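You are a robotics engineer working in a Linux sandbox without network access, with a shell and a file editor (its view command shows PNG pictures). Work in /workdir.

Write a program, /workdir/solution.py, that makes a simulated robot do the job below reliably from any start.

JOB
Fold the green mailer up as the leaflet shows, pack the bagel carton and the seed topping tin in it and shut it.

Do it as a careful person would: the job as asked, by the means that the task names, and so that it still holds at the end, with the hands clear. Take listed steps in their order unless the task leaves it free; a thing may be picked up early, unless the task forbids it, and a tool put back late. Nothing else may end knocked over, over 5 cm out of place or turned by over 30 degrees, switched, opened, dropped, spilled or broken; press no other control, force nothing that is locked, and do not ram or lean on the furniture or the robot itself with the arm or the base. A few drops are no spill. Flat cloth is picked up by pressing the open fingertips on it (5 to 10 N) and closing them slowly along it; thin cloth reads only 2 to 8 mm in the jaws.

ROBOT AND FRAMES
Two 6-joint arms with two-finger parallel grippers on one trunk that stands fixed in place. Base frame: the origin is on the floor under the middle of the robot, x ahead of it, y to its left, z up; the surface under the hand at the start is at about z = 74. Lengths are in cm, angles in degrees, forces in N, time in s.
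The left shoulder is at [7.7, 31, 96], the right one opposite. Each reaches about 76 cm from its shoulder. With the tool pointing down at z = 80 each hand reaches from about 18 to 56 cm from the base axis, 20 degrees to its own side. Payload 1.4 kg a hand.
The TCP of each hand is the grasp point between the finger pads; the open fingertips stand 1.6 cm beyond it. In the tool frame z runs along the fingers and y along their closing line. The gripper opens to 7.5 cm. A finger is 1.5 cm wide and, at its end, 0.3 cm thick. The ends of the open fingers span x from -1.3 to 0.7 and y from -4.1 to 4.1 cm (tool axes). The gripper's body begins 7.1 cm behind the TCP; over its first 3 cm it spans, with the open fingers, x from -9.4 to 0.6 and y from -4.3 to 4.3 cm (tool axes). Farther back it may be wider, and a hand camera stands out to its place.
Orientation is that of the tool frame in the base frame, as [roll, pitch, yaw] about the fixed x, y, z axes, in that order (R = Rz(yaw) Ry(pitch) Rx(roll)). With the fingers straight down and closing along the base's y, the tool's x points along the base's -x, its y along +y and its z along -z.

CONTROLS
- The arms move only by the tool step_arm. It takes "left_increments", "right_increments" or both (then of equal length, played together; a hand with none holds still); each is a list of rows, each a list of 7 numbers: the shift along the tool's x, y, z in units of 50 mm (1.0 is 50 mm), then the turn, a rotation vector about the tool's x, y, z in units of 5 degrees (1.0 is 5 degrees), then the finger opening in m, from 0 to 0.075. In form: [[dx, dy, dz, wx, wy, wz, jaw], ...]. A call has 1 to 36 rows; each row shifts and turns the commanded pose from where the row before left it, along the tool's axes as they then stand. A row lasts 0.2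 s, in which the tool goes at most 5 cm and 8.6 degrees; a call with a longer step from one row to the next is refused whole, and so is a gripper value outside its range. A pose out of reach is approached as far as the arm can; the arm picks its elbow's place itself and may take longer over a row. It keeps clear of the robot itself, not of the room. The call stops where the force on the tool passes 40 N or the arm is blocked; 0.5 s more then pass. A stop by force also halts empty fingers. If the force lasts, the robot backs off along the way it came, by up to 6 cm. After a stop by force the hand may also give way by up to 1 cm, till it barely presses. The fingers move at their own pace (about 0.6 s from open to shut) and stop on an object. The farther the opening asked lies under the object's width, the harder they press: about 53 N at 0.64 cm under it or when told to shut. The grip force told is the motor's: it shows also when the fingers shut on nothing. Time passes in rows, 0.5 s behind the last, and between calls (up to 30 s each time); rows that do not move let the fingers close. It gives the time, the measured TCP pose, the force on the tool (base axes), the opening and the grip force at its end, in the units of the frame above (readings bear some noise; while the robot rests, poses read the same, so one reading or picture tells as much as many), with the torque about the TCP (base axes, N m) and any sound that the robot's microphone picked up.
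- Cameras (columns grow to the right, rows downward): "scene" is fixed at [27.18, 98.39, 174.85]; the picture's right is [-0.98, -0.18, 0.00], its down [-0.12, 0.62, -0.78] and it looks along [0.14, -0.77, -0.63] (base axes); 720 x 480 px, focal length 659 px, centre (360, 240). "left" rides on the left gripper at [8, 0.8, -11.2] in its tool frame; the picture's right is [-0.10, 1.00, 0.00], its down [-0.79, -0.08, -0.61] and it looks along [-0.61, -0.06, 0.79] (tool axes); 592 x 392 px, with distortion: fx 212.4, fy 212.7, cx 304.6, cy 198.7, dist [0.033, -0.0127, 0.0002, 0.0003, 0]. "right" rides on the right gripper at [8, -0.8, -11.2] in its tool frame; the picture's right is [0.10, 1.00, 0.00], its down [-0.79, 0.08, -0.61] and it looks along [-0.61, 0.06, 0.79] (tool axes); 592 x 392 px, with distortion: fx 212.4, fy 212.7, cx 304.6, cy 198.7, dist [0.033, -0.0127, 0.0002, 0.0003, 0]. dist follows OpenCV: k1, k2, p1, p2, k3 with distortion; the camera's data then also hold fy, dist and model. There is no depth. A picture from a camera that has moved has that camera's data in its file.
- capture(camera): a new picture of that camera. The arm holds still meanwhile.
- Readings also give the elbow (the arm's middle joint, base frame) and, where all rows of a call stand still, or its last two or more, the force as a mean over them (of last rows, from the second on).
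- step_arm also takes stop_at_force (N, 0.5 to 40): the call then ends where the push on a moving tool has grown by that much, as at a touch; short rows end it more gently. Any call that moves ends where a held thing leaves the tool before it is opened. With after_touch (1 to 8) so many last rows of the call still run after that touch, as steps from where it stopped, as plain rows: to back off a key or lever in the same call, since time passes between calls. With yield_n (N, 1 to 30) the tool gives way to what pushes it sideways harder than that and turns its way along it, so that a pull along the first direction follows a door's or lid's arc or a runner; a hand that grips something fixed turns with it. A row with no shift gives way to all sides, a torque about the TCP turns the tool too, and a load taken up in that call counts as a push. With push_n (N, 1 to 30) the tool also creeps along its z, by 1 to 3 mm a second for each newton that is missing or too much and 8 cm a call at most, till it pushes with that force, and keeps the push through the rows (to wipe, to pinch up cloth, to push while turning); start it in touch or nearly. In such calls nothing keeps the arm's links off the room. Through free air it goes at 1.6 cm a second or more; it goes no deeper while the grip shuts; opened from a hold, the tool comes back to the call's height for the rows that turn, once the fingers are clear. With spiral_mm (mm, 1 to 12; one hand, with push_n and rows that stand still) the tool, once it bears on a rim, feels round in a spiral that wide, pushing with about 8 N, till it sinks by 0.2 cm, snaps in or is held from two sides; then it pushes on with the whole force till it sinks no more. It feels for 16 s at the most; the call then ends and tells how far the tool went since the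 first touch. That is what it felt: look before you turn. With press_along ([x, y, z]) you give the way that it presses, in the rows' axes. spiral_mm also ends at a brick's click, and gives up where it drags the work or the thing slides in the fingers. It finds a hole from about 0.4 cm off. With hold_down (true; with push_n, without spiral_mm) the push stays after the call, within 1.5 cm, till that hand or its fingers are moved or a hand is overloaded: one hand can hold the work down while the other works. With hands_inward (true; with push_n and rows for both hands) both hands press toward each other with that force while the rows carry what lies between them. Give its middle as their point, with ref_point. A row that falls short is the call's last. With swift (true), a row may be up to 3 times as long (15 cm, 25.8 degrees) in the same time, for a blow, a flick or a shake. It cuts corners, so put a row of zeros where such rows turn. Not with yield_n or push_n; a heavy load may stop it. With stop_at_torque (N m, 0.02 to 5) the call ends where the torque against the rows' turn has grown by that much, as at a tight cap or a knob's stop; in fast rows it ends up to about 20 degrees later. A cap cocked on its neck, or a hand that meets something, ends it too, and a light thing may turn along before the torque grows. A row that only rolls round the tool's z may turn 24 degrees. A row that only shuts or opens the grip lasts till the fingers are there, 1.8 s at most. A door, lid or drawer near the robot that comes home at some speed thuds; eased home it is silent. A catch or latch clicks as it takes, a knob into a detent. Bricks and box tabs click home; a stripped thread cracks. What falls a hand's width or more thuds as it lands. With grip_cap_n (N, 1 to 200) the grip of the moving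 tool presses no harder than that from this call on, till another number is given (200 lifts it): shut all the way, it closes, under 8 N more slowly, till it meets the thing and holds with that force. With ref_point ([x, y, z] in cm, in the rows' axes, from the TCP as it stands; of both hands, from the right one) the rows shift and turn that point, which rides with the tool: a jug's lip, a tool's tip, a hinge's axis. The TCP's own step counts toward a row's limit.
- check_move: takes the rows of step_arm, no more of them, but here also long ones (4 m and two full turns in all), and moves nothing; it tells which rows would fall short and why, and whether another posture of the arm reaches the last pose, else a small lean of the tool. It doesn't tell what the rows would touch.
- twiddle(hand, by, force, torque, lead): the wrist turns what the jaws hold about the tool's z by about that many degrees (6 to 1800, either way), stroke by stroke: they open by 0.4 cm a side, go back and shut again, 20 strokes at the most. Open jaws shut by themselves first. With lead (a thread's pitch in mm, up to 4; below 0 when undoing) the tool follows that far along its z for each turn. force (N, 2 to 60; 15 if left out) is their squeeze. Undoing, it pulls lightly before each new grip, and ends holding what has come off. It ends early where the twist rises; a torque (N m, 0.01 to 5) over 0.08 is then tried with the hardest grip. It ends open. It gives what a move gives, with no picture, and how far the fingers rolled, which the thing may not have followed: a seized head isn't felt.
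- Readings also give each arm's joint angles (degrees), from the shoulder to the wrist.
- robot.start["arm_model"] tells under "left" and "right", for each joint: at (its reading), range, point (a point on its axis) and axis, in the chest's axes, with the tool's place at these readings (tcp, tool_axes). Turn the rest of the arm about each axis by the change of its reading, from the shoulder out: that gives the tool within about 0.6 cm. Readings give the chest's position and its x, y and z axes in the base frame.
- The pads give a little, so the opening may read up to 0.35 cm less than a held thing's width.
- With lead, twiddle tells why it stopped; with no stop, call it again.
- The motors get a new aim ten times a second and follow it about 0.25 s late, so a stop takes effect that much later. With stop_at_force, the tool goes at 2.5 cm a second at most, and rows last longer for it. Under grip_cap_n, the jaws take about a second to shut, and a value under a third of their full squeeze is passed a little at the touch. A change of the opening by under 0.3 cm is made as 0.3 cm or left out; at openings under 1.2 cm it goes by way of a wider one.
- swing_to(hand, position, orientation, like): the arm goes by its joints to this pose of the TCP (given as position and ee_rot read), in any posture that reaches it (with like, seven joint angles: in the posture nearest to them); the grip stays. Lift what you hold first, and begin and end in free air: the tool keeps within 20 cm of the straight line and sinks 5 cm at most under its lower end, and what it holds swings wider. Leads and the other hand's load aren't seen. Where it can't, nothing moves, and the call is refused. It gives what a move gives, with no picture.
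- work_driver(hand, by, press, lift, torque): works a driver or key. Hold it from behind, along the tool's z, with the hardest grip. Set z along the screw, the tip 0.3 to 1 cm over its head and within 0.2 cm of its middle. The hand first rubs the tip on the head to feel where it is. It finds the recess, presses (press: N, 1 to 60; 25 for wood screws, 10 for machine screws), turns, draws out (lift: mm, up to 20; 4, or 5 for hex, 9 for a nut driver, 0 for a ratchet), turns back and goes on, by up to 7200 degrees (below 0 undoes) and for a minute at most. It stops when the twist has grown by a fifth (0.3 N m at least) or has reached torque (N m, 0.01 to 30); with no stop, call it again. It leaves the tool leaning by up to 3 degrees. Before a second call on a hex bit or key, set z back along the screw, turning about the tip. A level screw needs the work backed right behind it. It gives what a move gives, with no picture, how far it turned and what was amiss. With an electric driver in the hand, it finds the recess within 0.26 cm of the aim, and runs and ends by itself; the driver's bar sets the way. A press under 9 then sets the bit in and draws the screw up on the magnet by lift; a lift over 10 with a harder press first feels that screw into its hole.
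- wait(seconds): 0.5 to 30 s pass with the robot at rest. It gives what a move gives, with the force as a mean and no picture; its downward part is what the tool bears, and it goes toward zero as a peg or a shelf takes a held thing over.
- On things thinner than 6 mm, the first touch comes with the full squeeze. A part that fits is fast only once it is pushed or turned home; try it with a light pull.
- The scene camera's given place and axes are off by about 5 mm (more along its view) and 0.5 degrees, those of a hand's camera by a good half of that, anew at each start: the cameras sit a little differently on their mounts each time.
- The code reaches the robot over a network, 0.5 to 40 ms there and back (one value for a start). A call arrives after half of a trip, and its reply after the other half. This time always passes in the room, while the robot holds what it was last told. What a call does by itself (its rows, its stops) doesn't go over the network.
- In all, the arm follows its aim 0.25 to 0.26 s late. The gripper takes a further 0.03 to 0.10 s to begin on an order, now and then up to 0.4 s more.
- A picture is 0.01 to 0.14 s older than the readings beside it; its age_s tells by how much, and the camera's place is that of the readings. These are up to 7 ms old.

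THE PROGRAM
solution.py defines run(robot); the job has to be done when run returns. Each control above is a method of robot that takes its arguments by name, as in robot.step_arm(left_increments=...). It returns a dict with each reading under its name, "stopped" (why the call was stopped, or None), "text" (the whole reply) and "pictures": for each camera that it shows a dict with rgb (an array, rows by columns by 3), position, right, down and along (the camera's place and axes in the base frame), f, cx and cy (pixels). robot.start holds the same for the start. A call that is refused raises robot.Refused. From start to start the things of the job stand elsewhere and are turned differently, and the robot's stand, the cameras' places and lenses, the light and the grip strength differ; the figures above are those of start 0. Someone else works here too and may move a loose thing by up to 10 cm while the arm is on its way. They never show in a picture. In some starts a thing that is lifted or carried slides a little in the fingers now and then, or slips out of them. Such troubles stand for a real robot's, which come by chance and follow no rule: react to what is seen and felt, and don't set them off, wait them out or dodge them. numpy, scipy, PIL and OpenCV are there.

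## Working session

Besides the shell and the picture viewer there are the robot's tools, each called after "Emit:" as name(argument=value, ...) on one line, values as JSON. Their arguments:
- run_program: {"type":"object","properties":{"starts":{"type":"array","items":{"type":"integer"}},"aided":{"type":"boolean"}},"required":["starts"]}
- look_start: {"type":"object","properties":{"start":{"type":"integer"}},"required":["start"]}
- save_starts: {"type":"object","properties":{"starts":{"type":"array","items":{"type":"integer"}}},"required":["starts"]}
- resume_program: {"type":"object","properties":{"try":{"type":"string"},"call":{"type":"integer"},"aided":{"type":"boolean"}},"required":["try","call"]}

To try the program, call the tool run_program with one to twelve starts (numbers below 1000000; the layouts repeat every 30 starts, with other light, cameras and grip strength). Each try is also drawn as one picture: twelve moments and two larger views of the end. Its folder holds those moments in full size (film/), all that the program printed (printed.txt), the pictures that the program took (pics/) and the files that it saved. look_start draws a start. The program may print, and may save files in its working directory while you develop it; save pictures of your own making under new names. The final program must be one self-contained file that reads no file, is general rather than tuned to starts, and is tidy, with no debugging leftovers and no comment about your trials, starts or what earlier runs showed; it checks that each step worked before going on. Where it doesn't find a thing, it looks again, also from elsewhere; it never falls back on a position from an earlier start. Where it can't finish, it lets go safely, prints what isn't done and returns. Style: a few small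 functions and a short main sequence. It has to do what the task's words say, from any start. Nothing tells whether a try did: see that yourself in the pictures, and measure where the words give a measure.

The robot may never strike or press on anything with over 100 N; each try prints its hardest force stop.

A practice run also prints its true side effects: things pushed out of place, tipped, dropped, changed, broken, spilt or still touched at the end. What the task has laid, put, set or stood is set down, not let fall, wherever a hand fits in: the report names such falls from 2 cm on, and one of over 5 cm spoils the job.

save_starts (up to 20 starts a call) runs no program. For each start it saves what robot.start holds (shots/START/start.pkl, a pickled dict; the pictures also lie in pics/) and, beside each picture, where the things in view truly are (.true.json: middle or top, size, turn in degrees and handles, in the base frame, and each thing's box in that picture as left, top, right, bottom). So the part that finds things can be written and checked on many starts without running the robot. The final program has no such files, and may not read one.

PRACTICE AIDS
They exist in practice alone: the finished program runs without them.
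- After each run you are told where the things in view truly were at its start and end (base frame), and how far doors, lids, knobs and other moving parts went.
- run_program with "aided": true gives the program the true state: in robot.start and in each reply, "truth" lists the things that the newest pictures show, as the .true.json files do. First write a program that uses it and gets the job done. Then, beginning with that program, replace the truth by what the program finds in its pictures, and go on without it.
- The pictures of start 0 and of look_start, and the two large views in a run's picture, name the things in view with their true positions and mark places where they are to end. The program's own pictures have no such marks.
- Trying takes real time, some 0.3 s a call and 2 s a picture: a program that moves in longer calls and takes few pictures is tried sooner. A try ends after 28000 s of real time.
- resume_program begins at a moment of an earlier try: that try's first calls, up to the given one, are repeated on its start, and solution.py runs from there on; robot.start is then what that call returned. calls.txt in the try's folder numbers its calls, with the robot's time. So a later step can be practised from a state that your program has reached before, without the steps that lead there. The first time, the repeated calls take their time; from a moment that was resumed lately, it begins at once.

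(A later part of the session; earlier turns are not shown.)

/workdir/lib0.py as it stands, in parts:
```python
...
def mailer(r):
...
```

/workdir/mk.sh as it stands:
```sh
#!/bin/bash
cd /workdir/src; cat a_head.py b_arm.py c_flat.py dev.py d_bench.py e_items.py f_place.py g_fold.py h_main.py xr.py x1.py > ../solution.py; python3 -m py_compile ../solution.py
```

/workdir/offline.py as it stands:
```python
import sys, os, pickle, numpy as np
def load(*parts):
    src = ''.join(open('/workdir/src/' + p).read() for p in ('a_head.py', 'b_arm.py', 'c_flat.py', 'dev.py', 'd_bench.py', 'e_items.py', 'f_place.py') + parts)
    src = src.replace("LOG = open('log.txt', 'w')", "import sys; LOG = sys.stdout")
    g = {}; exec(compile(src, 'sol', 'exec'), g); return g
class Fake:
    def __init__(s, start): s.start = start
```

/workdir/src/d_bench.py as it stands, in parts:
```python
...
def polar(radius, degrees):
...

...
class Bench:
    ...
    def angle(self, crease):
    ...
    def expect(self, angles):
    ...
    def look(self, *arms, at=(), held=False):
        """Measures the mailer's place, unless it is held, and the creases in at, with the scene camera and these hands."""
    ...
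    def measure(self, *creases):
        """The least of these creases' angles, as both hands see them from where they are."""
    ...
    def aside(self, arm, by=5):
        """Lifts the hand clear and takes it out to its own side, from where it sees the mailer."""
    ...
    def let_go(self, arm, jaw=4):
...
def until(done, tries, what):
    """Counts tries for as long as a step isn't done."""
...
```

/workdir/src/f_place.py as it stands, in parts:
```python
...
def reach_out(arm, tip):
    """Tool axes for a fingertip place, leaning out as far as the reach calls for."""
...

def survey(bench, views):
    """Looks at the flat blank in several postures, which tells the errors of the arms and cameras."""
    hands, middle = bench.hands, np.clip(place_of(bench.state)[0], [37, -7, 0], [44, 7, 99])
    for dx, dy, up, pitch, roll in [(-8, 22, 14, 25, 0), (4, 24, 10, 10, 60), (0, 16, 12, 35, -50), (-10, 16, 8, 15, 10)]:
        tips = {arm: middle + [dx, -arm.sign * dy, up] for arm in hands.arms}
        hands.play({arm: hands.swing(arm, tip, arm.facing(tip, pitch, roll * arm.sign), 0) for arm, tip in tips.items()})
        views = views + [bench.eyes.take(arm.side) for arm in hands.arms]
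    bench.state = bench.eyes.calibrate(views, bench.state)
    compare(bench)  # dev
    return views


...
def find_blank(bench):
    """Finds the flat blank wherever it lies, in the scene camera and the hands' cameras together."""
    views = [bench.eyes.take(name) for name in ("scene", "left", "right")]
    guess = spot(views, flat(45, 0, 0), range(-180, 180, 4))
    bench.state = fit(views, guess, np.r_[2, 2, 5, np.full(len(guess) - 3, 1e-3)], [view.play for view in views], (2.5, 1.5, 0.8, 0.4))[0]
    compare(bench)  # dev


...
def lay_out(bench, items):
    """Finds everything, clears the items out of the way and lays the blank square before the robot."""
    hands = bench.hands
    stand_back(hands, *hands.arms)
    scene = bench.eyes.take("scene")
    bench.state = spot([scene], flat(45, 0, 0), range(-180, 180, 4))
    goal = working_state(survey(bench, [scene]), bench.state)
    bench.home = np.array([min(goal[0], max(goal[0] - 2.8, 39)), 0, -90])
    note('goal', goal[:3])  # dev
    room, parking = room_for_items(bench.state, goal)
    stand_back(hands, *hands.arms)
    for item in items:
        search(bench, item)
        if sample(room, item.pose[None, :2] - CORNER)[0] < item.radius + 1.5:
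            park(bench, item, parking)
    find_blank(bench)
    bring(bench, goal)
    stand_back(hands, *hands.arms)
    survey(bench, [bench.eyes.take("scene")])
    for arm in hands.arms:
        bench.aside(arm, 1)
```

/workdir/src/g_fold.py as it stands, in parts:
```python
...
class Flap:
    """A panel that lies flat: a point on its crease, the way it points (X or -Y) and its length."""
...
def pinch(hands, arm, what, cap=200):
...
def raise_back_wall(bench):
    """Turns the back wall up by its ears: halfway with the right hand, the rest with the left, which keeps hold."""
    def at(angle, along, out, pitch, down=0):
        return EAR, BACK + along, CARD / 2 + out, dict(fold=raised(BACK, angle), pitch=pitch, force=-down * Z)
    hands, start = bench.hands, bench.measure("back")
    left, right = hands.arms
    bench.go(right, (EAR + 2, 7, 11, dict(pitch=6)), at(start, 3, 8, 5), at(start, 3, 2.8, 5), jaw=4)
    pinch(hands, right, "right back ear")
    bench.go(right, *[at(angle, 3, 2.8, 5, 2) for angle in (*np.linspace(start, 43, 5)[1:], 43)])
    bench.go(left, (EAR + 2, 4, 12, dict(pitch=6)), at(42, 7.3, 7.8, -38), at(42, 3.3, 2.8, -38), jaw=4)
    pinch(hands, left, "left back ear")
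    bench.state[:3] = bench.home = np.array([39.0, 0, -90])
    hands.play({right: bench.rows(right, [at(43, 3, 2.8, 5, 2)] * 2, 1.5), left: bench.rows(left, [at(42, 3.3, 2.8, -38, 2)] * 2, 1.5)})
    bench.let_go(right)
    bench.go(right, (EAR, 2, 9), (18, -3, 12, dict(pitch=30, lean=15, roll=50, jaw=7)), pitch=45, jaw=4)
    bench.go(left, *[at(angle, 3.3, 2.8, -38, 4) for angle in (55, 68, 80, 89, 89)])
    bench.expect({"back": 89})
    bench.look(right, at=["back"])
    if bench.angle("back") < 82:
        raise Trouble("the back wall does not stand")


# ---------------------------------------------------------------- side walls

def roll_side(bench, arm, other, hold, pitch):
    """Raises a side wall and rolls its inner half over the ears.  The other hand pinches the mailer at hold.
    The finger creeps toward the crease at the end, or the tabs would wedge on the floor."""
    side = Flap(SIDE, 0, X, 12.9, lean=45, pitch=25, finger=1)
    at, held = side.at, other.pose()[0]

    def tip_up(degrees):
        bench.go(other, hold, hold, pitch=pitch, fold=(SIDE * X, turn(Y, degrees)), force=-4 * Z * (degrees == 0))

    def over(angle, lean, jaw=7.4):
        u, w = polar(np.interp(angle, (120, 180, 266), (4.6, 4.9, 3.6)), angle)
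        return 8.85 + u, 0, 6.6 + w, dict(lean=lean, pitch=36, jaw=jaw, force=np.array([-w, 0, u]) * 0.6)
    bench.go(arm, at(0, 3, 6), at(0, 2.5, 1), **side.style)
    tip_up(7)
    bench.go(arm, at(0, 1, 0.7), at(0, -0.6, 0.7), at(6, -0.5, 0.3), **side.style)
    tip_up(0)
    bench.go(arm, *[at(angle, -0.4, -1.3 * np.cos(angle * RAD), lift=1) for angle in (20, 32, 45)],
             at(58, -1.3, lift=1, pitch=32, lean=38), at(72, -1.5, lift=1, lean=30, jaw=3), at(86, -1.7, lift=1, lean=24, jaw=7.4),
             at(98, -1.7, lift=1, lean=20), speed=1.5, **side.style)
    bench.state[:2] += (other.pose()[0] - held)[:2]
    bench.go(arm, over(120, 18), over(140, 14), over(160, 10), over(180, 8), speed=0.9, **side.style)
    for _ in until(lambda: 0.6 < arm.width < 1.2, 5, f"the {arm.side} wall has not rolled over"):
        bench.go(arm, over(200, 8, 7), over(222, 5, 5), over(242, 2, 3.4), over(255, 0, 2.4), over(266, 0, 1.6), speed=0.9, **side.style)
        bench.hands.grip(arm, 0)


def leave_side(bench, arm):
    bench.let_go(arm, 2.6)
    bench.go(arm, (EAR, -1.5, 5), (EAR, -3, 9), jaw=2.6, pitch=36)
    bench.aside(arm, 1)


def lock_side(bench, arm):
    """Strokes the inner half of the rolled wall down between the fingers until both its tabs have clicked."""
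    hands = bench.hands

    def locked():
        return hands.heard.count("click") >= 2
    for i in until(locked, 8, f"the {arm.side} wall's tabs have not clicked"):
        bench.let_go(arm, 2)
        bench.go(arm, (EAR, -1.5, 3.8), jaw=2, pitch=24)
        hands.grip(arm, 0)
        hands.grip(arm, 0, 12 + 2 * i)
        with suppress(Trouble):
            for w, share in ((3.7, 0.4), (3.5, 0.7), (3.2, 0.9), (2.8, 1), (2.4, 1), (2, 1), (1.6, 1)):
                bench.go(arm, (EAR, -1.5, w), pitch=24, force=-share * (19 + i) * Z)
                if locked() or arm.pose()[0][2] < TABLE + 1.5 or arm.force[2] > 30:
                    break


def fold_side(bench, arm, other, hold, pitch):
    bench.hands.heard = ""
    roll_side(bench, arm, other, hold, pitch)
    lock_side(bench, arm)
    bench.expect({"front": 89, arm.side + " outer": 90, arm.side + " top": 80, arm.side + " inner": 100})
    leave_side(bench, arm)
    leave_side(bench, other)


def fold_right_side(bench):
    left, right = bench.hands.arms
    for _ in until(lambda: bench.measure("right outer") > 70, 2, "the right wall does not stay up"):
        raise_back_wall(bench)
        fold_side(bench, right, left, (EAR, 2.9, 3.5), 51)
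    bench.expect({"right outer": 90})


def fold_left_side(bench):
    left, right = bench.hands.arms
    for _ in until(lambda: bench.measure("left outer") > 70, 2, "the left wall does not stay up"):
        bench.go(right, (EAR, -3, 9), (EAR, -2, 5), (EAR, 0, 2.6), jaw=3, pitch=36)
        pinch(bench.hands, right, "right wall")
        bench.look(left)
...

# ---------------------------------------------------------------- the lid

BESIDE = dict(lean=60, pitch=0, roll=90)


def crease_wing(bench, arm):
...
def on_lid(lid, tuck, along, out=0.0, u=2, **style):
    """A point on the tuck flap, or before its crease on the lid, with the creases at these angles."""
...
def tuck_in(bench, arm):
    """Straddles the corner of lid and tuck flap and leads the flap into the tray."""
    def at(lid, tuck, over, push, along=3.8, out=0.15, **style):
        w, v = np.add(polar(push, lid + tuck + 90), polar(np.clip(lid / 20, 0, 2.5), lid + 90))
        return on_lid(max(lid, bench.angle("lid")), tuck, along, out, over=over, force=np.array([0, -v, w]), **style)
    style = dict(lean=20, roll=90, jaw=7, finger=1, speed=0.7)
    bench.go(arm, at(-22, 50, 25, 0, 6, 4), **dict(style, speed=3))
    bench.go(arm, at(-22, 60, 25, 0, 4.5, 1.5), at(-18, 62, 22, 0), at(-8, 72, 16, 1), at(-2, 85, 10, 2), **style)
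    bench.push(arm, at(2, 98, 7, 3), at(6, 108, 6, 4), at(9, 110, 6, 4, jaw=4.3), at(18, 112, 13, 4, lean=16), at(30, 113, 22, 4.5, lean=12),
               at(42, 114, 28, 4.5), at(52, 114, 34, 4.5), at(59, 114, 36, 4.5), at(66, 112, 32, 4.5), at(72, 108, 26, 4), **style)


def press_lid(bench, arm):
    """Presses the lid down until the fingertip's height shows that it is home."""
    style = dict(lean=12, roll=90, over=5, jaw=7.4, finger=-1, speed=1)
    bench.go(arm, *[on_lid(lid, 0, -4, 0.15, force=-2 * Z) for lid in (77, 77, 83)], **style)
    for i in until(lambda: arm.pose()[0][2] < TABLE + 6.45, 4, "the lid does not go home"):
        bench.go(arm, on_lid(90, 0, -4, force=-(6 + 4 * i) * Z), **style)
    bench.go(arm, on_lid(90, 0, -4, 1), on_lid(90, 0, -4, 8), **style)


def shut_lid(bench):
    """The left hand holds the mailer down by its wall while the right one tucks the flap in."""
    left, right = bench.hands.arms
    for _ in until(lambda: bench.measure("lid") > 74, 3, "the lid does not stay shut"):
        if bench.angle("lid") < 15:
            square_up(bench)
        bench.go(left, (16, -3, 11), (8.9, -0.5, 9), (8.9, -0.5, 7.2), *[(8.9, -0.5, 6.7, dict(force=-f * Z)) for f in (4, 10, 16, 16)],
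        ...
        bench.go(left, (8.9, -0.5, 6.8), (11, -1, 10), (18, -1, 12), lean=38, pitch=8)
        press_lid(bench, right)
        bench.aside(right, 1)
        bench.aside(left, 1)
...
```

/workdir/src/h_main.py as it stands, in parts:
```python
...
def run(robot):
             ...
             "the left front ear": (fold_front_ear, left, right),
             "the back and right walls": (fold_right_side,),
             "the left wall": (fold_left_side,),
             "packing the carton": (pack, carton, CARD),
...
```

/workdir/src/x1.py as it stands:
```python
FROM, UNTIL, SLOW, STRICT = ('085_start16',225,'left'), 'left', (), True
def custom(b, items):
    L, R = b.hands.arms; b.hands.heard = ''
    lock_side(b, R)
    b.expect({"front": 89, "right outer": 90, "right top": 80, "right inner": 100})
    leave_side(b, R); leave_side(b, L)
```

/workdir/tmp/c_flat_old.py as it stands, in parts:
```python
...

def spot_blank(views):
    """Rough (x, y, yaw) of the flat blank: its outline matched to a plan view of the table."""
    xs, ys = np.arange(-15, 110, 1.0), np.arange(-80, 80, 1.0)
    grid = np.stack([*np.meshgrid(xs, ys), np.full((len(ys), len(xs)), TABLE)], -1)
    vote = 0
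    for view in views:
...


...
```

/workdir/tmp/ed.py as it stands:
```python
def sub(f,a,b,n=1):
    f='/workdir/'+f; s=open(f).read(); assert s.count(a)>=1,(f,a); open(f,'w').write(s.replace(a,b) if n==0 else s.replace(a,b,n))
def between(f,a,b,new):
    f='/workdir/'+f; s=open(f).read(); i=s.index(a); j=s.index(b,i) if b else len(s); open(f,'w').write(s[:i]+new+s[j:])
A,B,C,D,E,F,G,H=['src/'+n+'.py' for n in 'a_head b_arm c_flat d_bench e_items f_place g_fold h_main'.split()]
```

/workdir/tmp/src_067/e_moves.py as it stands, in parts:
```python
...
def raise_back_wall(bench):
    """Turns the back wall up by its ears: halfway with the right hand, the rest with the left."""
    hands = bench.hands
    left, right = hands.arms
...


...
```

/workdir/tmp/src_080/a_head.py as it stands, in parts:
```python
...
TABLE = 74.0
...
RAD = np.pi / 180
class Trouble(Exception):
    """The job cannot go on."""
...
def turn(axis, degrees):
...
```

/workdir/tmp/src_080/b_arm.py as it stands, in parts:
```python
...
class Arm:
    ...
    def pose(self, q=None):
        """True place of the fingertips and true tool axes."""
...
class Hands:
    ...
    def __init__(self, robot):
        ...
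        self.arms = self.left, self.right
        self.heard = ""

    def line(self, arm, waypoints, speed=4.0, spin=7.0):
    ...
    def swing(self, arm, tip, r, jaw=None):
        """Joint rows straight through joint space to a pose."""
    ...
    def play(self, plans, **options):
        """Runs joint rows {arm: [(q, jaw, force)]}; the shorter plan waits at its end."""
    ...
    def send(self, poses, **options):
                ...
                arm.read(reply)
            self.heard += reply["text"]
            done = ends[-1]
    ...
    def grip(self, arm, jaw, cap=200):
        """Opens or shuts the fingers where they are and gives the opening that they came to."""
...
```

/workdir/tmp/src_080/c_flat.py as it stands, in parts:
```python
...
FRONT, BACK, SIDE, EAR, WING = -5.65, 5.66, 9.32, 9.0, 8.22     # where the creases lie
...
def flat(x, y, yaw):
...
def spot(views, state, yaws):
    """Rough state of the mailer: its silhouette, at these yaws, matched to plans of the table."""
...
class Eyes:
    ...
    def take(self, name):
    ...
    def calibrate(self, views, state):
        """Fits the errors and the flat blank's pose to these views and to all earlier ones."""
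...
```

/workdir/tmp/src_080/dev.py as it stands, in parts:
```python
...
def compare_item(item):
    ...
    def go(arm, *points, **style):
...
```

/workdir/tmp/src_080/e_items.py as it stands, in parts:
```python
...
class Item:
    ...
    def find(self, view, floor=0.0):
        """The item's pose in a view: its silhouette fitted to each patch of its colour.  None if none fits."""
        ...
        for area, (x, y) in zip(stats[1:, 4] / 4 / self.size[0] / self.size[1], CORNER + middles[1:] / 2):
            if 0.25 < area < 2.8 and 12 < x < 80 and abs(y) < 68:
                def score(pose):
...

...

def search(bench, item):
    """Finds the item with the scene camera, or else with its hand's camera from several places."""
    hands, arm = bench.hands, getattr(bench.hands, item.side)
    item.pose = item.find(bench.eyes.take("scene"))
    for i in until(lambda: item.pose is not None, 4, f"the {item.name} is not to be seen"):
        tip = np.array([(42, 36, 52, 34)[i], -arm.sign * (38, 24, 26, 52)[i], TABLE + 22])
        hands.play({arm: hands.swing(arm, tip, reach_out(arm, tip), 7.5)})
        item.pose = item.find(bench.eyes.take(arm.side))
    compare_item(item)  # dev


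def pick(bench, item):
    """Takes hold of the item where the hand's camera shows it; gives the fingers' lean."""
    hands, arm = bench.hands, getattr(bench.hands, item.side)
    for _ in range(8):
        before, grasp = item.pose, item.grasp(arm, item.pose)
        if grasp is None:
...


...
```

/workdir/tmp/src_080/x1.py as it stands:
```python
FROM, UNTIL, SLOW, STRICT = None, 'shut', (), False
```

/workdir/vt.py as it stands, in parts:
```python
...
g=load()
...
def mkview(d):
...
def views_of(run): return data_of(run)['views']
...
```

```bash
cd /workdir && cat vt.py; head -30 runs/085_start15/log.txt | cut -c1-220; ls runs/085_start15/pics | head -20
```

```text
from offline import *
from tools import montage
import cv2, glob, time
g=load()
NAME={'front':'front wall','back':'back wall','lid':'lid','tuck':'tuck flap'}
for s in ('left','right'):
    NAME.update({f'{s} front ear':f'{s} front ear',f'{s} back ear':f'{s} back ear',f'{s} outer':f'{s} outer wall',f'{s} top':f'{s} wall top',f'{s} inner':f'{s} inner wall',f'{s} wing':f'{s} lid wing'})
def tstate(T,base=None):
    m=T['green mailer']; s=g['flat'](*m['centre'][:2],m['yaw'])
    for k,n in NAME.items():
        t=T.get('green mailer '+n)
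        s[g['SLOT'][k]]=t['now'] if t else (base[g['SLOT'][k]] if base is not None else 0)
    return s
def mkview(d):
    d['picture']['rgb']=cv2.imread(d['file'])[:,:,::-1].copy()
    v=g['View'](d['name'],d['picture'],None); v.place,v.axes=d['place'].copy(),d['axes'].copy()
    v.play=np.repeat([0.06,0.13] if d['name']!='scene' else [0.03,0.02],3); v.n=d['n']; return v
def data_of(run):
    d=glob.glob(f'/workdir/runs/{run}*')[0]; data=pickle.load(open(d+'/dev.pkl','rb'))
    pics=sorted(glob.glob(d+'/pics/*.png'),key=lambda p:int(os.path.basename(p).split('_')[0])); pics=pics[len(pics)-len(data['views']):]
    for v,p in zip(data['views'],pics):
        assert v['name'] in os.path.basename(p),(v['n'],p)
        v['file']=p
    return data
def views_of(run): return data_of(run)['views']
def at_calls(run,*ns): return [d for d in views_of(run) if d['n'] in ns]
def overlay(v,s,k=1,gain=1.5):
    im=np.clip(v.picture['rgb'][:,:,::-1]*float(gain),0,255).astype(np.uint8); im=cv2.resize(im,None,fx=k,fy=k)
    sh=g['Shape'](s); px=v.project(sh.points); m=sh.draw(px*k+(k-1)/2,im.shape[:2])
    im[(cv2.dilate(m,np.ones((3,3)))-m)>0]=(0,0,255)
    return im
np.set_printoptions(precision=2,suppress=True,linewidth=220)
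STAGE lay 0
1  L(24.1 45.7 91.9) e(0.2 -0.3 -0.1) F(4 2 3) j7.5/0 R(24.1 -46.0 92.0) e(0.1 -0.0 -0.0) F(3 -3 2) j7.5/0   
3  L(28.9 19.0 87.8) e(-0.1 0.0 -0.2) F(2 -0 1) j0.0/37 R(29.0 -24.7 88.0) e(0.1 0.3 0.0) F(4 0 1) j0.0/40   
6  L(41.1 21.1 83.9) e(0.1 0.1 -0.1) F(-3 -1 0) j0.0/37 R(40.9 -26.8 83.8) e(-0.1 0.2 -0.2) F(-6 0 -0) j0.0/40   
9  L(36.8 13.1 85.9) e(-0.2 0.1 -0.1) F(1 0 -1) j0.0/37 R(37.0 -18.9 85.9) e(-0.0 0.1 -0.1) F(5 3 -1) j0.0/41   
12  L(27.0 12.8 81.9) e(-0.0 -0.2 -0.1) F(-2 2 -0) j0.0/37 R(27.0 -19.0 82.0) e(0.0 -0.0 -0.0) F(-1 -1 0) j0.0/41   
calibrated on 0/9 [30. -3. 48.] [0. 0. 0. 0. 0. 0. 0. 0. 0. 0. 0. 0. 0. 0. 0. 0. 0. 0. 0. 0. 0. 0. 0. 0. 0. 0. 0. 0. 0. 0.]
  SEE (30.0 -3.0 48.0) err (-3.40 3.30 106.00)   !!
edge 15.5 leaflet 90.0
goal [ 38.5   0.  -90. ]
15  L(24.0 46.0 92.1) e(-0.0 0.0 0.1) F(3 1 -1) j0.0/37 R(23.7 -46.0 91.8) e(-0.3 -0.0 -0.2) F(1 -0 -3) j0.0/40   
  ITEM bagel (38.2 24.8 -5.0) (38.2 25.1 75.1 175.0)
17  L(38.0 24.5 81.7) e(-0.2 -0.2 -0.2) F(-2 2 1) j7.5/0   
  ITEM bagel (38.5 24.7 172.5) (38.2 25.1 75.1 175.0)
19  L(38.3 24.7 74.8) e(-0.2 0.0 -0.0) F(0 -1 5) j7.5/0   
20  L(38.6 24.7 74.8) e(0.2 -0.1 -0.1) F(2 -1 -0) j7.5/0   
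21  L(38.2 24.8 74.6) e(-0.2 0.0 -0.3) F(4 -1 -2) j7.5/0   
22  L(38.5 24.8 74.8) e(0.0 0.0 -0.1) F(-4 -0 -2) j7.5/0   
23  L(38.6 24.8 74.9) e(0.1 0.1 -0.0) F(0 -0 0) j5.5/7   
24  L(38.6 24.8 74.9) e(0.1 0.1 -0.0) F(1 -1 -0) j5.5/6   
25  L(37.9 37.9 74.9) e(-0.1 -0.1 -0.1) F(-0 -1 1) j5.5/6   
26  L(37.9 37.9 74.9) e(-0.1 -0.1 -0.1) F(-1 -0 2) j7.5/0   
27  L(38.1 38.0 82.9) e(0.1 0.1 0.0) F(2 0 -4) j7.5/0   
29  R(42.1 -37.8 96.1) e(0.1 0.2 0.1) F(-7 2 -4) j7.5/0   
  ITEM seed  (34.8 -39.1 41.9) (35.2 -39.5 74.8 -95.0)
  SEE (34.7 -6.2 -59.9) err (1.31 0.12 -1.88)   !!
34  L(32.2 5.5 79.3) e(0.2 0.1 -0.0) F(-0 1 -0) j0.0/36 R(41.2 -15.4 79.2) e(0.3 0.4 -0.1) F(1 -0 2) j0.0/41   
35  L(43.1 13.0 74.1) e(-0.8 0.2 -0.2) F(-11 -2 10) j0.0/36 R(35.2 -8.1 74.4) e(0.1 0.3 0.1) F(0 -5 14) j0.0/40 M(35.3 1.8 -91)  
36  L(42.9 19.1 86.0) e(-0.2 0.1 -0.1) F(9 -4 -0) j7.0/0 R(35.1 -14.0 86.3) e(-0.1 0.1 -0.1) F(4 2 0) j7.0/0   
  SEE (35.8 1.8 -95.4) err (0.55 0.00 -4.42)   !!
000_left.json
000_left.png
000_right.json
000_right.png
000_scene.json
000_scene.png
002_scene.json
002_scene.png
004_left.json
004_left.png
005_right.json
005_right.png
008_left.json
008_left.png
009_right.json
009_right.png
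011_left.json
011_left.png
012_right.json
012_right.png
```

```bash
cd /workdir/tmp && cp -r ../src src_086 && cat > p1.py <<'EOF'
from ed import *
# clicks
sub(B,'''        self.heard = ""\n''','''        self.clicks = 0\n''')
sub(B,'''self.heard += reply["text"]''','''self.clicks += reply["text"].count("click")''')
sub('src/dev.py',"hands.heard = ''","hands.clicks = 0")
# survey
sub(F,'''    bench.state = bench.eyes.calibrate(views, bench.state)
''','''    bench.state = bench.eyes.calibrate(views, spot_blank(views))
''')
sub(F,'''def survey(bench, views):''','''def spot_blank(views):
    return spot(views, flat(45, 0, 0), range(-180, 180, 4))


def survey(bench, views):''')
sub(F,'''    guess = spot(views, flat(45, 0, 0), range(-180, 180, 4))
''','''    guess = spot_blank(views)
''')
sub(F,'''    bench.state = spot([scene], flat(45, 0, 0), range(-180, 180, 4))
''','''    bench.state = spot_blank([scene])
''')
sub(F,'''    bench.home = np.array([min(goal[0], max(goal[0] - 2.8, 39)), 0, -90])
''','')
sub(F,'''    survey(bench, [bench.eyes.take("scene")])
''','''    survey(bench, [bench.eyes.take("scene")])
    bench.home = np.array([min(goal[0], max(goal[0] - 2.8, 39)), 0, -90])
''')
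# search
between(E,'def search(bench, item):','def pick(bench','''def search(bench, item):
    """Finds the item with the scene camera, or else with its hand's camera from several places."""
    hands, arm = bench.hands, getattr(bench.hands, item.side)
    for x, y in (None, None), (26, 28), (30, 44), (42, 34), (30, 16), (26, 56):
        if x:
            tip = np.array([x, -arm.sign * y, TABLE + 20])
            hands.play({arm: hands.swing(arm, tip, reach_out(arm, tip), 7.5)})
        for camera in [arm.side] * bool(x) + ["scene"]:
            item.pose = item.find(bench.eyes.take(camera))
            compare_item(item)  # dev
            if item.pose is not None:
                return
    raise Trouble(f"the {item.name} is not to be seen")


''')
sub(E,'''12 < x < 80 and abs(y) < 68:''','''12 < x < 80 and -10 < (y if self.side == "left" else -y) < 68:''')
# side walls
between(G,'def roll_side(','def leave_side','''def raise_side(bench, arm, other, hold, pitch):
    """Gets a finger under a flat side wall, which the other hand tips up at hold, raises it and bends it over the ears."""
    side = Flap(SIDE, 0, X, 12.9, lean=45, pitch=25, finger=1)
    at, held = side.at, other.pose()[0]

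    def tip_up(degrees):
        bench.go(other, hold, hold, pitch=pitch, fold=(SIDE * X, turn(Y, degrees)), force=-4 * Z * (degrees == 0))
    bench.go(arm, at(0, 3, 6), at(0, 2.5, 1), **side.style)
    tip_up(7)
    bench.go(arm, at(0, 1, 0.7), at(0, -0.6, 0.7), at(6, -0.5, 0.3), **side.style)
    tip_up(0)
    bench.go(arm, *[at(angle, -0.4, -1.3 * np.cos(angle * RAD), lift=1) for angle in (20, 32, 45)],
             at(58, -1.3, lift=1, pitch=32, lean=38), at(72, -1.5, lift=1, lean=30, jaw=3), at(86, -1.7, lift=1, lean=24, jaw=7.4),
             at(98, -1.7, lift=1, lean=20), speed=1.5, **side.style)
    bench.state[:2] += (other.pose()[0] - held)[:2]
    bench.go(arm, over_wall(120, 18), over_wall(140, 14), over_wall(160, 10), over_wall(180, 8), speed=0.9)


def over_wall(angle, lean, jaw=7.4):
    """The inner finger on its way round the top of a side wall.  It creeps toward the crease at the end,
    or the tabs would wedge on the floor."""
    u, w = polar(np.interp(angle, (120, 180, 266), (4.6, 4.9, 3.6)), angle)
    return 8.85 + u, 0, 6.6 + w, dict(lean=lean, pitch=36, jaw=jaw, finger=1, force=np.array([-w, 0, u]) * 0.6)


def roll_side(bench, arm):
    """Rolls the inner half of a raised side wall down until the fingers find the wall's thickness between them."""
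    for i in range(5):
        bench.go(arm, over_wall(200, 8, 7), over_wall(222, 5, 5), over_wall(242, 2, 3.4), over_wall(255, 0, 2.4), over_wall(266, 0, 1.6), speed=0.9)
        if 0.6 < bench.hands.grip(arm, 0) < 1.2:
            return
    raise Trouble(f"the {arm.side} wall has not rolled over")


''')
between(G,'def lock_side(','# ---------------------------------------------------------------- the lid','''def lock_side(bench, arm):
    """Strokes the inner half of the rolled wall down between the fingers until both its tabs have clicked."""
    hands = bench.hands
    for i in until(lambda: hands.clicks >= 2, 10, f"the {arm.side} wall's tabs have not clicked"):
        bench.let_go(arm, 2)
        bench.go(arm, (EAR, -1.5, 3.8), jaw=2, pitch=24)
        hands.grip(arm, 0)
        hands.grip(arm, 0, 12 + 2 * i)
        with suppress(Trouble):
            for w, share in ((3.7, 0.4), (3.5, 0.7), (3.2, 0.9), (2.8, 1), (2.4, 1), (2, 1), (1.6, 1)):
                bench.go(arm, (EAR, -1.5, w), pitch=24, force=-share * (19 + i) * Z)
                if hands.clicks >= 2 or arm.pose()[0][2] < TABLE + 1.5 or arm.force[2] > 30:
                    break


def hold_right_wall(bench):
    """Gives where and at what pitch the right hand holds the mailer."""
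    bench.go(bench.hands.right, (EAR, -3, 9), (EAR, -2, 5), (EAR, 0, 2.6), jaw=3, pitch=36)
    pinch(bench.hands, bench.hands.right, "right wall")
    bench.look(bench.hands.left)
    return (EAR, 0, 2.6), 36


def fold_side(bench, arm, other, take_hold):
    """Folds a side wall over the ears and locks it, while the other hand holds the mailer."""
    hands, (outer, top, inner) = bench.hands, (f"{arm.side} {part}" for part in ("outer", "top", "inner"))
    for _ in until(lambda: bench.measure(outer) > 70 and hands.clicks >= 2, 3, f"the {arm.side} wall does not stay up"):
        if bench.angle(outer) > 70:
            raise Trouble(f"the {arm.side} wall's tabs have not clicked")
        hands.clicks, hold = 0, take_hold(bench)
        bench.expect({top: 46, inner: 60})
        if bench.angle(outer) < 25:
            raise_side(bench, arm, other, *hold)
        else:
            bench.go(arm, (19, 0, 9), (16, 0, 4.5), (9.9, 0, 4.5, dict(lean=30)), lean=35, pitch=36, jaw=7.4, finger=-1, speed=1.5)
        roll_side(bench, arm)
        lock_side(bench, arm)
        bench.expect({"front": 89, outer: 90, top: 80, inner: 100})
        leave_side(bench, arm)
        leave_side(bench, other)
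    bench.expect({outer: 90})


''')
sub(G,'''    """Turns the back wall up by its ears: halfway with the right hand, the rest with the left, which keeps hold."""''','''    """Turns the back wall up by its ears: halfway with the right hand, the rest with the left.
    Gives where and at what pitch that one keeps hold."""''')
sub(G,'''        raise Trouble("the back wall does not stand")
''','''        raise Trouble("the back wall does not stand")
    return (EAR, 2.9, 3.5), 51
''')
sub(H,'(fold_right_side,)','(fold_side, right, left, raise_back_wall)')
sub(H,'(fold_left_side,)','(fold_side, left, right, hold_right_wall)')
# lid
between(G,'def press_lid(','def shut_lid','''def press_lid(bench, arm):
    """Presses on the lid until the fingertip's height shows that it is home."""
    style = dict(lean=12, roll=90, over=5)
    bench.go(arm, (10, -3, 12), (0, -3.5, 10), (0, -3.5, 8), (0, -3.5, 7), (0, -3.5, 6.4, dict(force=-6 * Z)), speed=2, **style)
    for i in until(lambda: arm.pose()[0][2] < TABLE + 6.85, 4, "the lid does not go home"):
        bench.go(arm, (0, -3.5, 6.4), force=-(10 + 4 * i) * Z, **style)
    bench.go(arm, (0, -3.5, 7), **style)
    bench.aside(arm, 5)


''')
sub(G,'''at(66, 112, 32, 4.5), at(72, 108, 26, 4), **style)
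''','''at(66, 112, 32, 4.5), at(72, 108, 26, 4), **style)
    bench.go(arm, on_lid(77, 0, -4, 0.15, force=-2 * Z), jaw=4.3, **ON_LID)
''')
sub(G,'''BESIDE = dict(lean=60, pitch=0, roll=90)
''','''BESIDE = dict(lean=60, pitch=0, roll=90)
ON_LID = dict(lean=12, roll=90, over=0, finger=-1, speed=1)
''')
between(G,'        press_lid(bench, right)\n',None,'''        bench.go(right, *[on_lid(lid, 0, -4, 0.15, force=-2 * Z) for lid in (77, 83)], on_lid(90, 0, -4, force=-6 * Z), on_lid(90, 0, -4, 1),
                 jaw=7.4, **dict(ON_LID, over=5))
        bench.aside(right, 6)
        bench.aside(left, 1)
        bench.expect({"lid": 90})
    press_lid(bench, right)
    if bench.measure("lid") < 74:
        raise Trouble("the lid does not stay shut")
''')
sub(G,'''bench.measure("lid") > 74, 3, "the lid does not stay shut")''','''bench.measure("lid") > 70, 3, "the flap does not stay tucked in")''')
EOF
python3 p1.py && cd .. && echo "FROM, UNTIL, SLOW, STRICT = ('085_start14',403,'shut'), 'shut', (), False" > src/x1.py && ./mk.sh && cat > tmp/t1.py <<'EOF'
import sys; sys.path.insert(0,'/workdir')
from vt import *
for run in sorted(glob.glob('/workdir/runs/08[0-5]*')):
    run=os.path.basename(run)
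    try: V=views_of(run)
    except Exception as e: print(run,e); continue
    if not V or V[0]['n']!=2: continue
    vs=[mkview(d) for d in V[:9]]
    t=V[8]['truth']['green mailer']
    t0=time.time(); s=g['spot_blank'](vs); t1=time.time()-t0
    print(run, g['spot_blank'](vs[:1])[:3], s[:3], t['centre'][:2], t['yaw'], '%.1fs'%t1)
EOF
python3 tmp/t1.py
```

```text
080_start2 [ 53. -20.  40.] [ 53. -19.  40.] [52.1, -19.0] 38.0 0.4s
080_start5 [ 51.   5. 124.] [ 51.   6. 124.] [50.5, 4.5] 122.0 0.4s
080_start6 [ 37. -11. -36.] [ 37.  -8. -40.] [37.9, -8.3] -36.0 0.4s
080_start7 [ 38.   4. -56.] [ 36.   6. -56.] [36.9, 3.9] -55.0 0.4s
080_start8 [  38.   11. -116.] [  36.   10. -112.] [36.5, 9.7] -114.0 0.4s
080_start9 [  49.    6. -148.] [  48.    6. -144.] [47.8, 6.2] -146.0 0.4s
084_start1 [ 43. -16.  60.] [ 43. -16.  64.] [43.1, -16.3] 62.0 0.4s
084_start10 [ 43. -16.  60.] [ 43. -16.  64.] [43.1, -16.3] 62.0 0.4s
084_start11 [  44.  -11. -112.] [  44.  -11. -112.] [43.2, -9.9] -112.0 0.3s
084_start2 [ 53. -20.  40.] [ 53. -19.  40.] [52.1, -19.0] 38.0 0.3s
084_start4 [  43.   -8. -108.] [  44.   -8. -108.] [43.9, -7.9] -110.0 0.4s
084_start9 [  49.    6. -148.] [  48.    6. -144.] [47.8, 6.2] -146.0 0.3s
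085_start12 [  35.    0. -124.] [  36.    0. -124.] [35.0, -1.2] -125.0 0.3s
085_start13 [41. -5. 16.] [41. -3. 16.] [41.2, -4.6] 15.0 0.4s
085_start14 [ 40. -15. -16.] [ 38. -13. -16.] [38.3, -12.7] -14.0 0.4s
085_start15 [30. -3. 48.] [ 33.  -7. -60.] [33.4, -6.3] -58.0 0.3s
085_start16 [  35.   -4. -128.] [  35.   -3. -132.] [34.8, -3.0] -127.0 0.3s
085_start17 [ 47.   3. -84.] [ 47.   2. -84.] [46.4, 2.2] -86.0 0.3s
```

Emit:
resume_program(try="085_start14", call=403, aided=true)

```text
start 14: the program ran to its end; ended at 563 s after 40 calls; force stops 0; side effects: none; picture: runs/087_start14/film.png
truly, at the start (base frame, cm): green mailer middle [38.3, -12.7, 74.1], turned -14.0 degrees; bagel carton middle [32.3, 32.1, 75.1], turned 145.0 degrees; green mailer inside top [38.4, -12.3, 74.3], turned -14.0 degrees; seed topping tin middle [47.5, -41.3, 74.8], turned 125.0 degrees; green mailer left lid wing middle [32.5, 6.9, 74.1], turned to 0.0 degrees (shut 90.0, open 0.0); green mailer left back ear middle [29.4, -1.4, 74.1], turned to 0.0 degrees (shut 90.0, open 0.0); green mailer left wall top middle [22.9, -8.7, 74.1], turned to -0.0 degrees (shut 90.0, open 0.0); green mailer left outer wall middle [26.2, -9.6, 74.1], turned to -0.0 degrees (shut 90.0, open 0.0); green mailer left inner wall middle [19.5, -7.8, 74.1], turned to -0.0 degrees (shut 90.0, open 0.0); green mailer lid middle [42.7, 4.2, 74.1], turned to -0.0 degrees (shut 90.0, open 0.0); green mailer back wall middle [40.5, -4.1, 74.1], turned to -0.0 degrees (shut 90.0, open 0.0); green mailer tuck flap middle [44.7, 12.2, 74.1], turned to -0.0 degrees (shut 90.0, open 0.0); green mailer left front ear middle [25.0, -18.2, 74.1], turned to -0.0 degrees (shut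 90.0, open 0.0); green mailer right lid wing middle [52.9, 1.6, 74.1], turned to 0.0 degrees (shut 90.0, open 0.0); green mailer right back ear middle [51.6, -7.2, 74.1], turned to 0.0 degrees (shut 90.0, open 0.0); green mailer front wall middle [36.2, -21.2, 74.1], turned to 0.0 degrees (shut 90.0, open 0.0)
truly, at the end (base frame, cm): green mailer left wall top middle [39.2, 7.5, 80.5], turned to 80.6 degrees (shut 90.0, open 0.0); green mailer right wall top middle [38.2, -10.5, 80.5], turned to 79.5 degrees (shut 90.0, open 0.0); green mailer left outer wall middle [39.2, 7.8, 77.3], turned to 89.6 degrees (shut 90.0, open 0.0); green mailer right outer wall middle [38.2, -10.9, 77.3], turned to 89.7 degrees (shut 90.0, open 0.0); green mailer left inner wall middle [39.2, 7.1, 77.5], turned to 98.7 degrees (shut 90.0, open 0.0); green mailer right inner wall middle [38.3, -10.2, 77.5], turned to 99.8 degrees (shut 90.0, open 0.0); green mailer lid middle [38.8, -1.5, 80.2], turned to 91.4 degrees (shut 90.0, open 0.0); green mailer front wall middle [33.1, -1.2, 77.3], turned to 89.3 degrees (shut 90.0, open 0.0); green mailer tuck flap middle [33.4, -1.2, 77.2], turned to 88.2 degrees (shut 90.0, open 0.0); green mailer back wall middle [44.3, -1.8, 77.3], turned to 91.0 degrees (shut 90.0, open 0.0); leaflet middle [77.2, -15.3, 87.3], turned -91.0 degrees
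truly, parts that move: green mailer left lid wing turns from 90 (shut) to 0 (open) degrees: 0 at the start, 0 to 172 on the way, 103 at the end; green mailer left back ear turns from 90 (shut) to 0 (open) degrees: 0 at the start, 0 to 172 on the way, 89.5 at the end; green mailer left wall top turns from 90 (shut) to 0 (open) degrees: -0 at the start, -0 to 91.7 on the way, 80.6 at the end; green mailer left outer wall turns from 90 (shut) to 0 (open) degrees: -0 at the start, -0 to 90.4 on the way, 89.6 at the end; green mailer left inner wall turns from 90 (shut) to 0 (open) degrees: -0 at the start, -0 to 111.2 on the way, 98.7 at the end; green mailer lid turns from 90 (shut) to 0 (open) degrees: -0 at the start, -22.3 to 91.4 on the way, 91.4 at the end; green mailer back wall turns from 90 (shut) to 0 (open) degrees: -0 at the start, -5.9 to 91.1 on the way, 91 at the end; green mailer tuck flap turns from 90 (shut) to 0 (open) degrees: -0 at the start, -0 to 115.1 on the way, 88.2 at the end
The mailer is folded, packed and shut.
```

```bash
cd /workdir && ls runs | tail -2 && grep -v more runs/087_start14/log.txt | cut -c1-170 | tail -22
```

```text
086_start16
087_start14
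419  R(2.1 2.7 15.3) e(0.1 0.0 -0.5) F(-4 4 4) j4.3/1 bw=90 l=13 tf=115  
420  R(2.0 1.5 14.9) e(-0.0 0.1 -0.1) F(-6 8 4) j4.3/0 l=20 tf=114  
421  R(2.0 0.1 13.9) e(0.0 0.3 0.1) F(-5 4 3) j4.3/0 l=29 tf=115  
422  R(2.0 -1.3 12.3) e(0.0 0.2 0.1) F(-4 3 3) j4.3/0 bw=91 l=37  
423  R(2.0 -2.1 11.0) e(0.0 0.2 0.3) F(-4 2 4) j4.3/2 l=46  
424  R(2.1 -2.6 9.7) e(0.1 0.1 0.1) F(1 -1 5) j4.3/2 l=56 tf=113  
425  R(1.9 -3.0 8.3) e(-0.1 -0.2 0.1) F(6 -6 5) j4.3/2 bw=90 l=68 tf=108  
426  R(1.9 -2.9 7.3) e(-0.1 0.1 0.3) F(3 -6 5) j4.3/0 fw=89 l=78 tf=105  
427  R(1.8 -3.2 8.1) e(-0.2 0.1 -0.1) F(3 -5 0) j4.3/0 l=79 tf=98  
428  L(-17.9 -1.2 11.5) e(0.1 -0.2 -0.5) F(1 3 -4) j0.0/44   
429  R(2.3 -4.9 6.1) e(0.3 0.1 -1.0) F(-5 7 -1) j7.4/0 M(38.7 -1.5 -93) bw=91 l=91 tf=88  
430  R(2.3 -4.7 12.0) e(-0.0 0.1 -0.1) F(0 -1 -2) j7.4/0   
431  R(19.2 -0.1 14.0) e(0.1 -0.1 0.0) F(-2 7 1) j7.1/0   
432  L(-17.8 -1.4 12.1) e(0.0 -0.2 -0.4) F(-0 1 -3) j0.0/44   
433  L(-18.9 -2.2 13.7) e(0.0 -0.2 -0.2) F(1 6 0) j7.0/0   
  SEE (38.5 -1.5 -93.3) err (-0.16 -0.04 -0.28) 633 lid=91/91 
437  R(0.2 -3.8 6.3) e(0.2 -0.3 -0.1) F(-3 2 10) j0.0/41   
438  R(0.2 -3.7 6.4) e(0.2 -0.2 -0.6) F(2 -4 -3) j0.0/40   
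439  R(0.4 -3.7 11.1) e(0.2 0.1 -0.3) F(1 -1 -4) j0.0/41   
440  R(19.3 0.4 13.9) e(0.3 0.3 -0.1) F(-2 5 -1) j7.0/0   
  SEE (38.5 -1.6 -93.2) err (-0.16 -0.07 -0.19) 646 lid=90/91 
STAGE end 443
```

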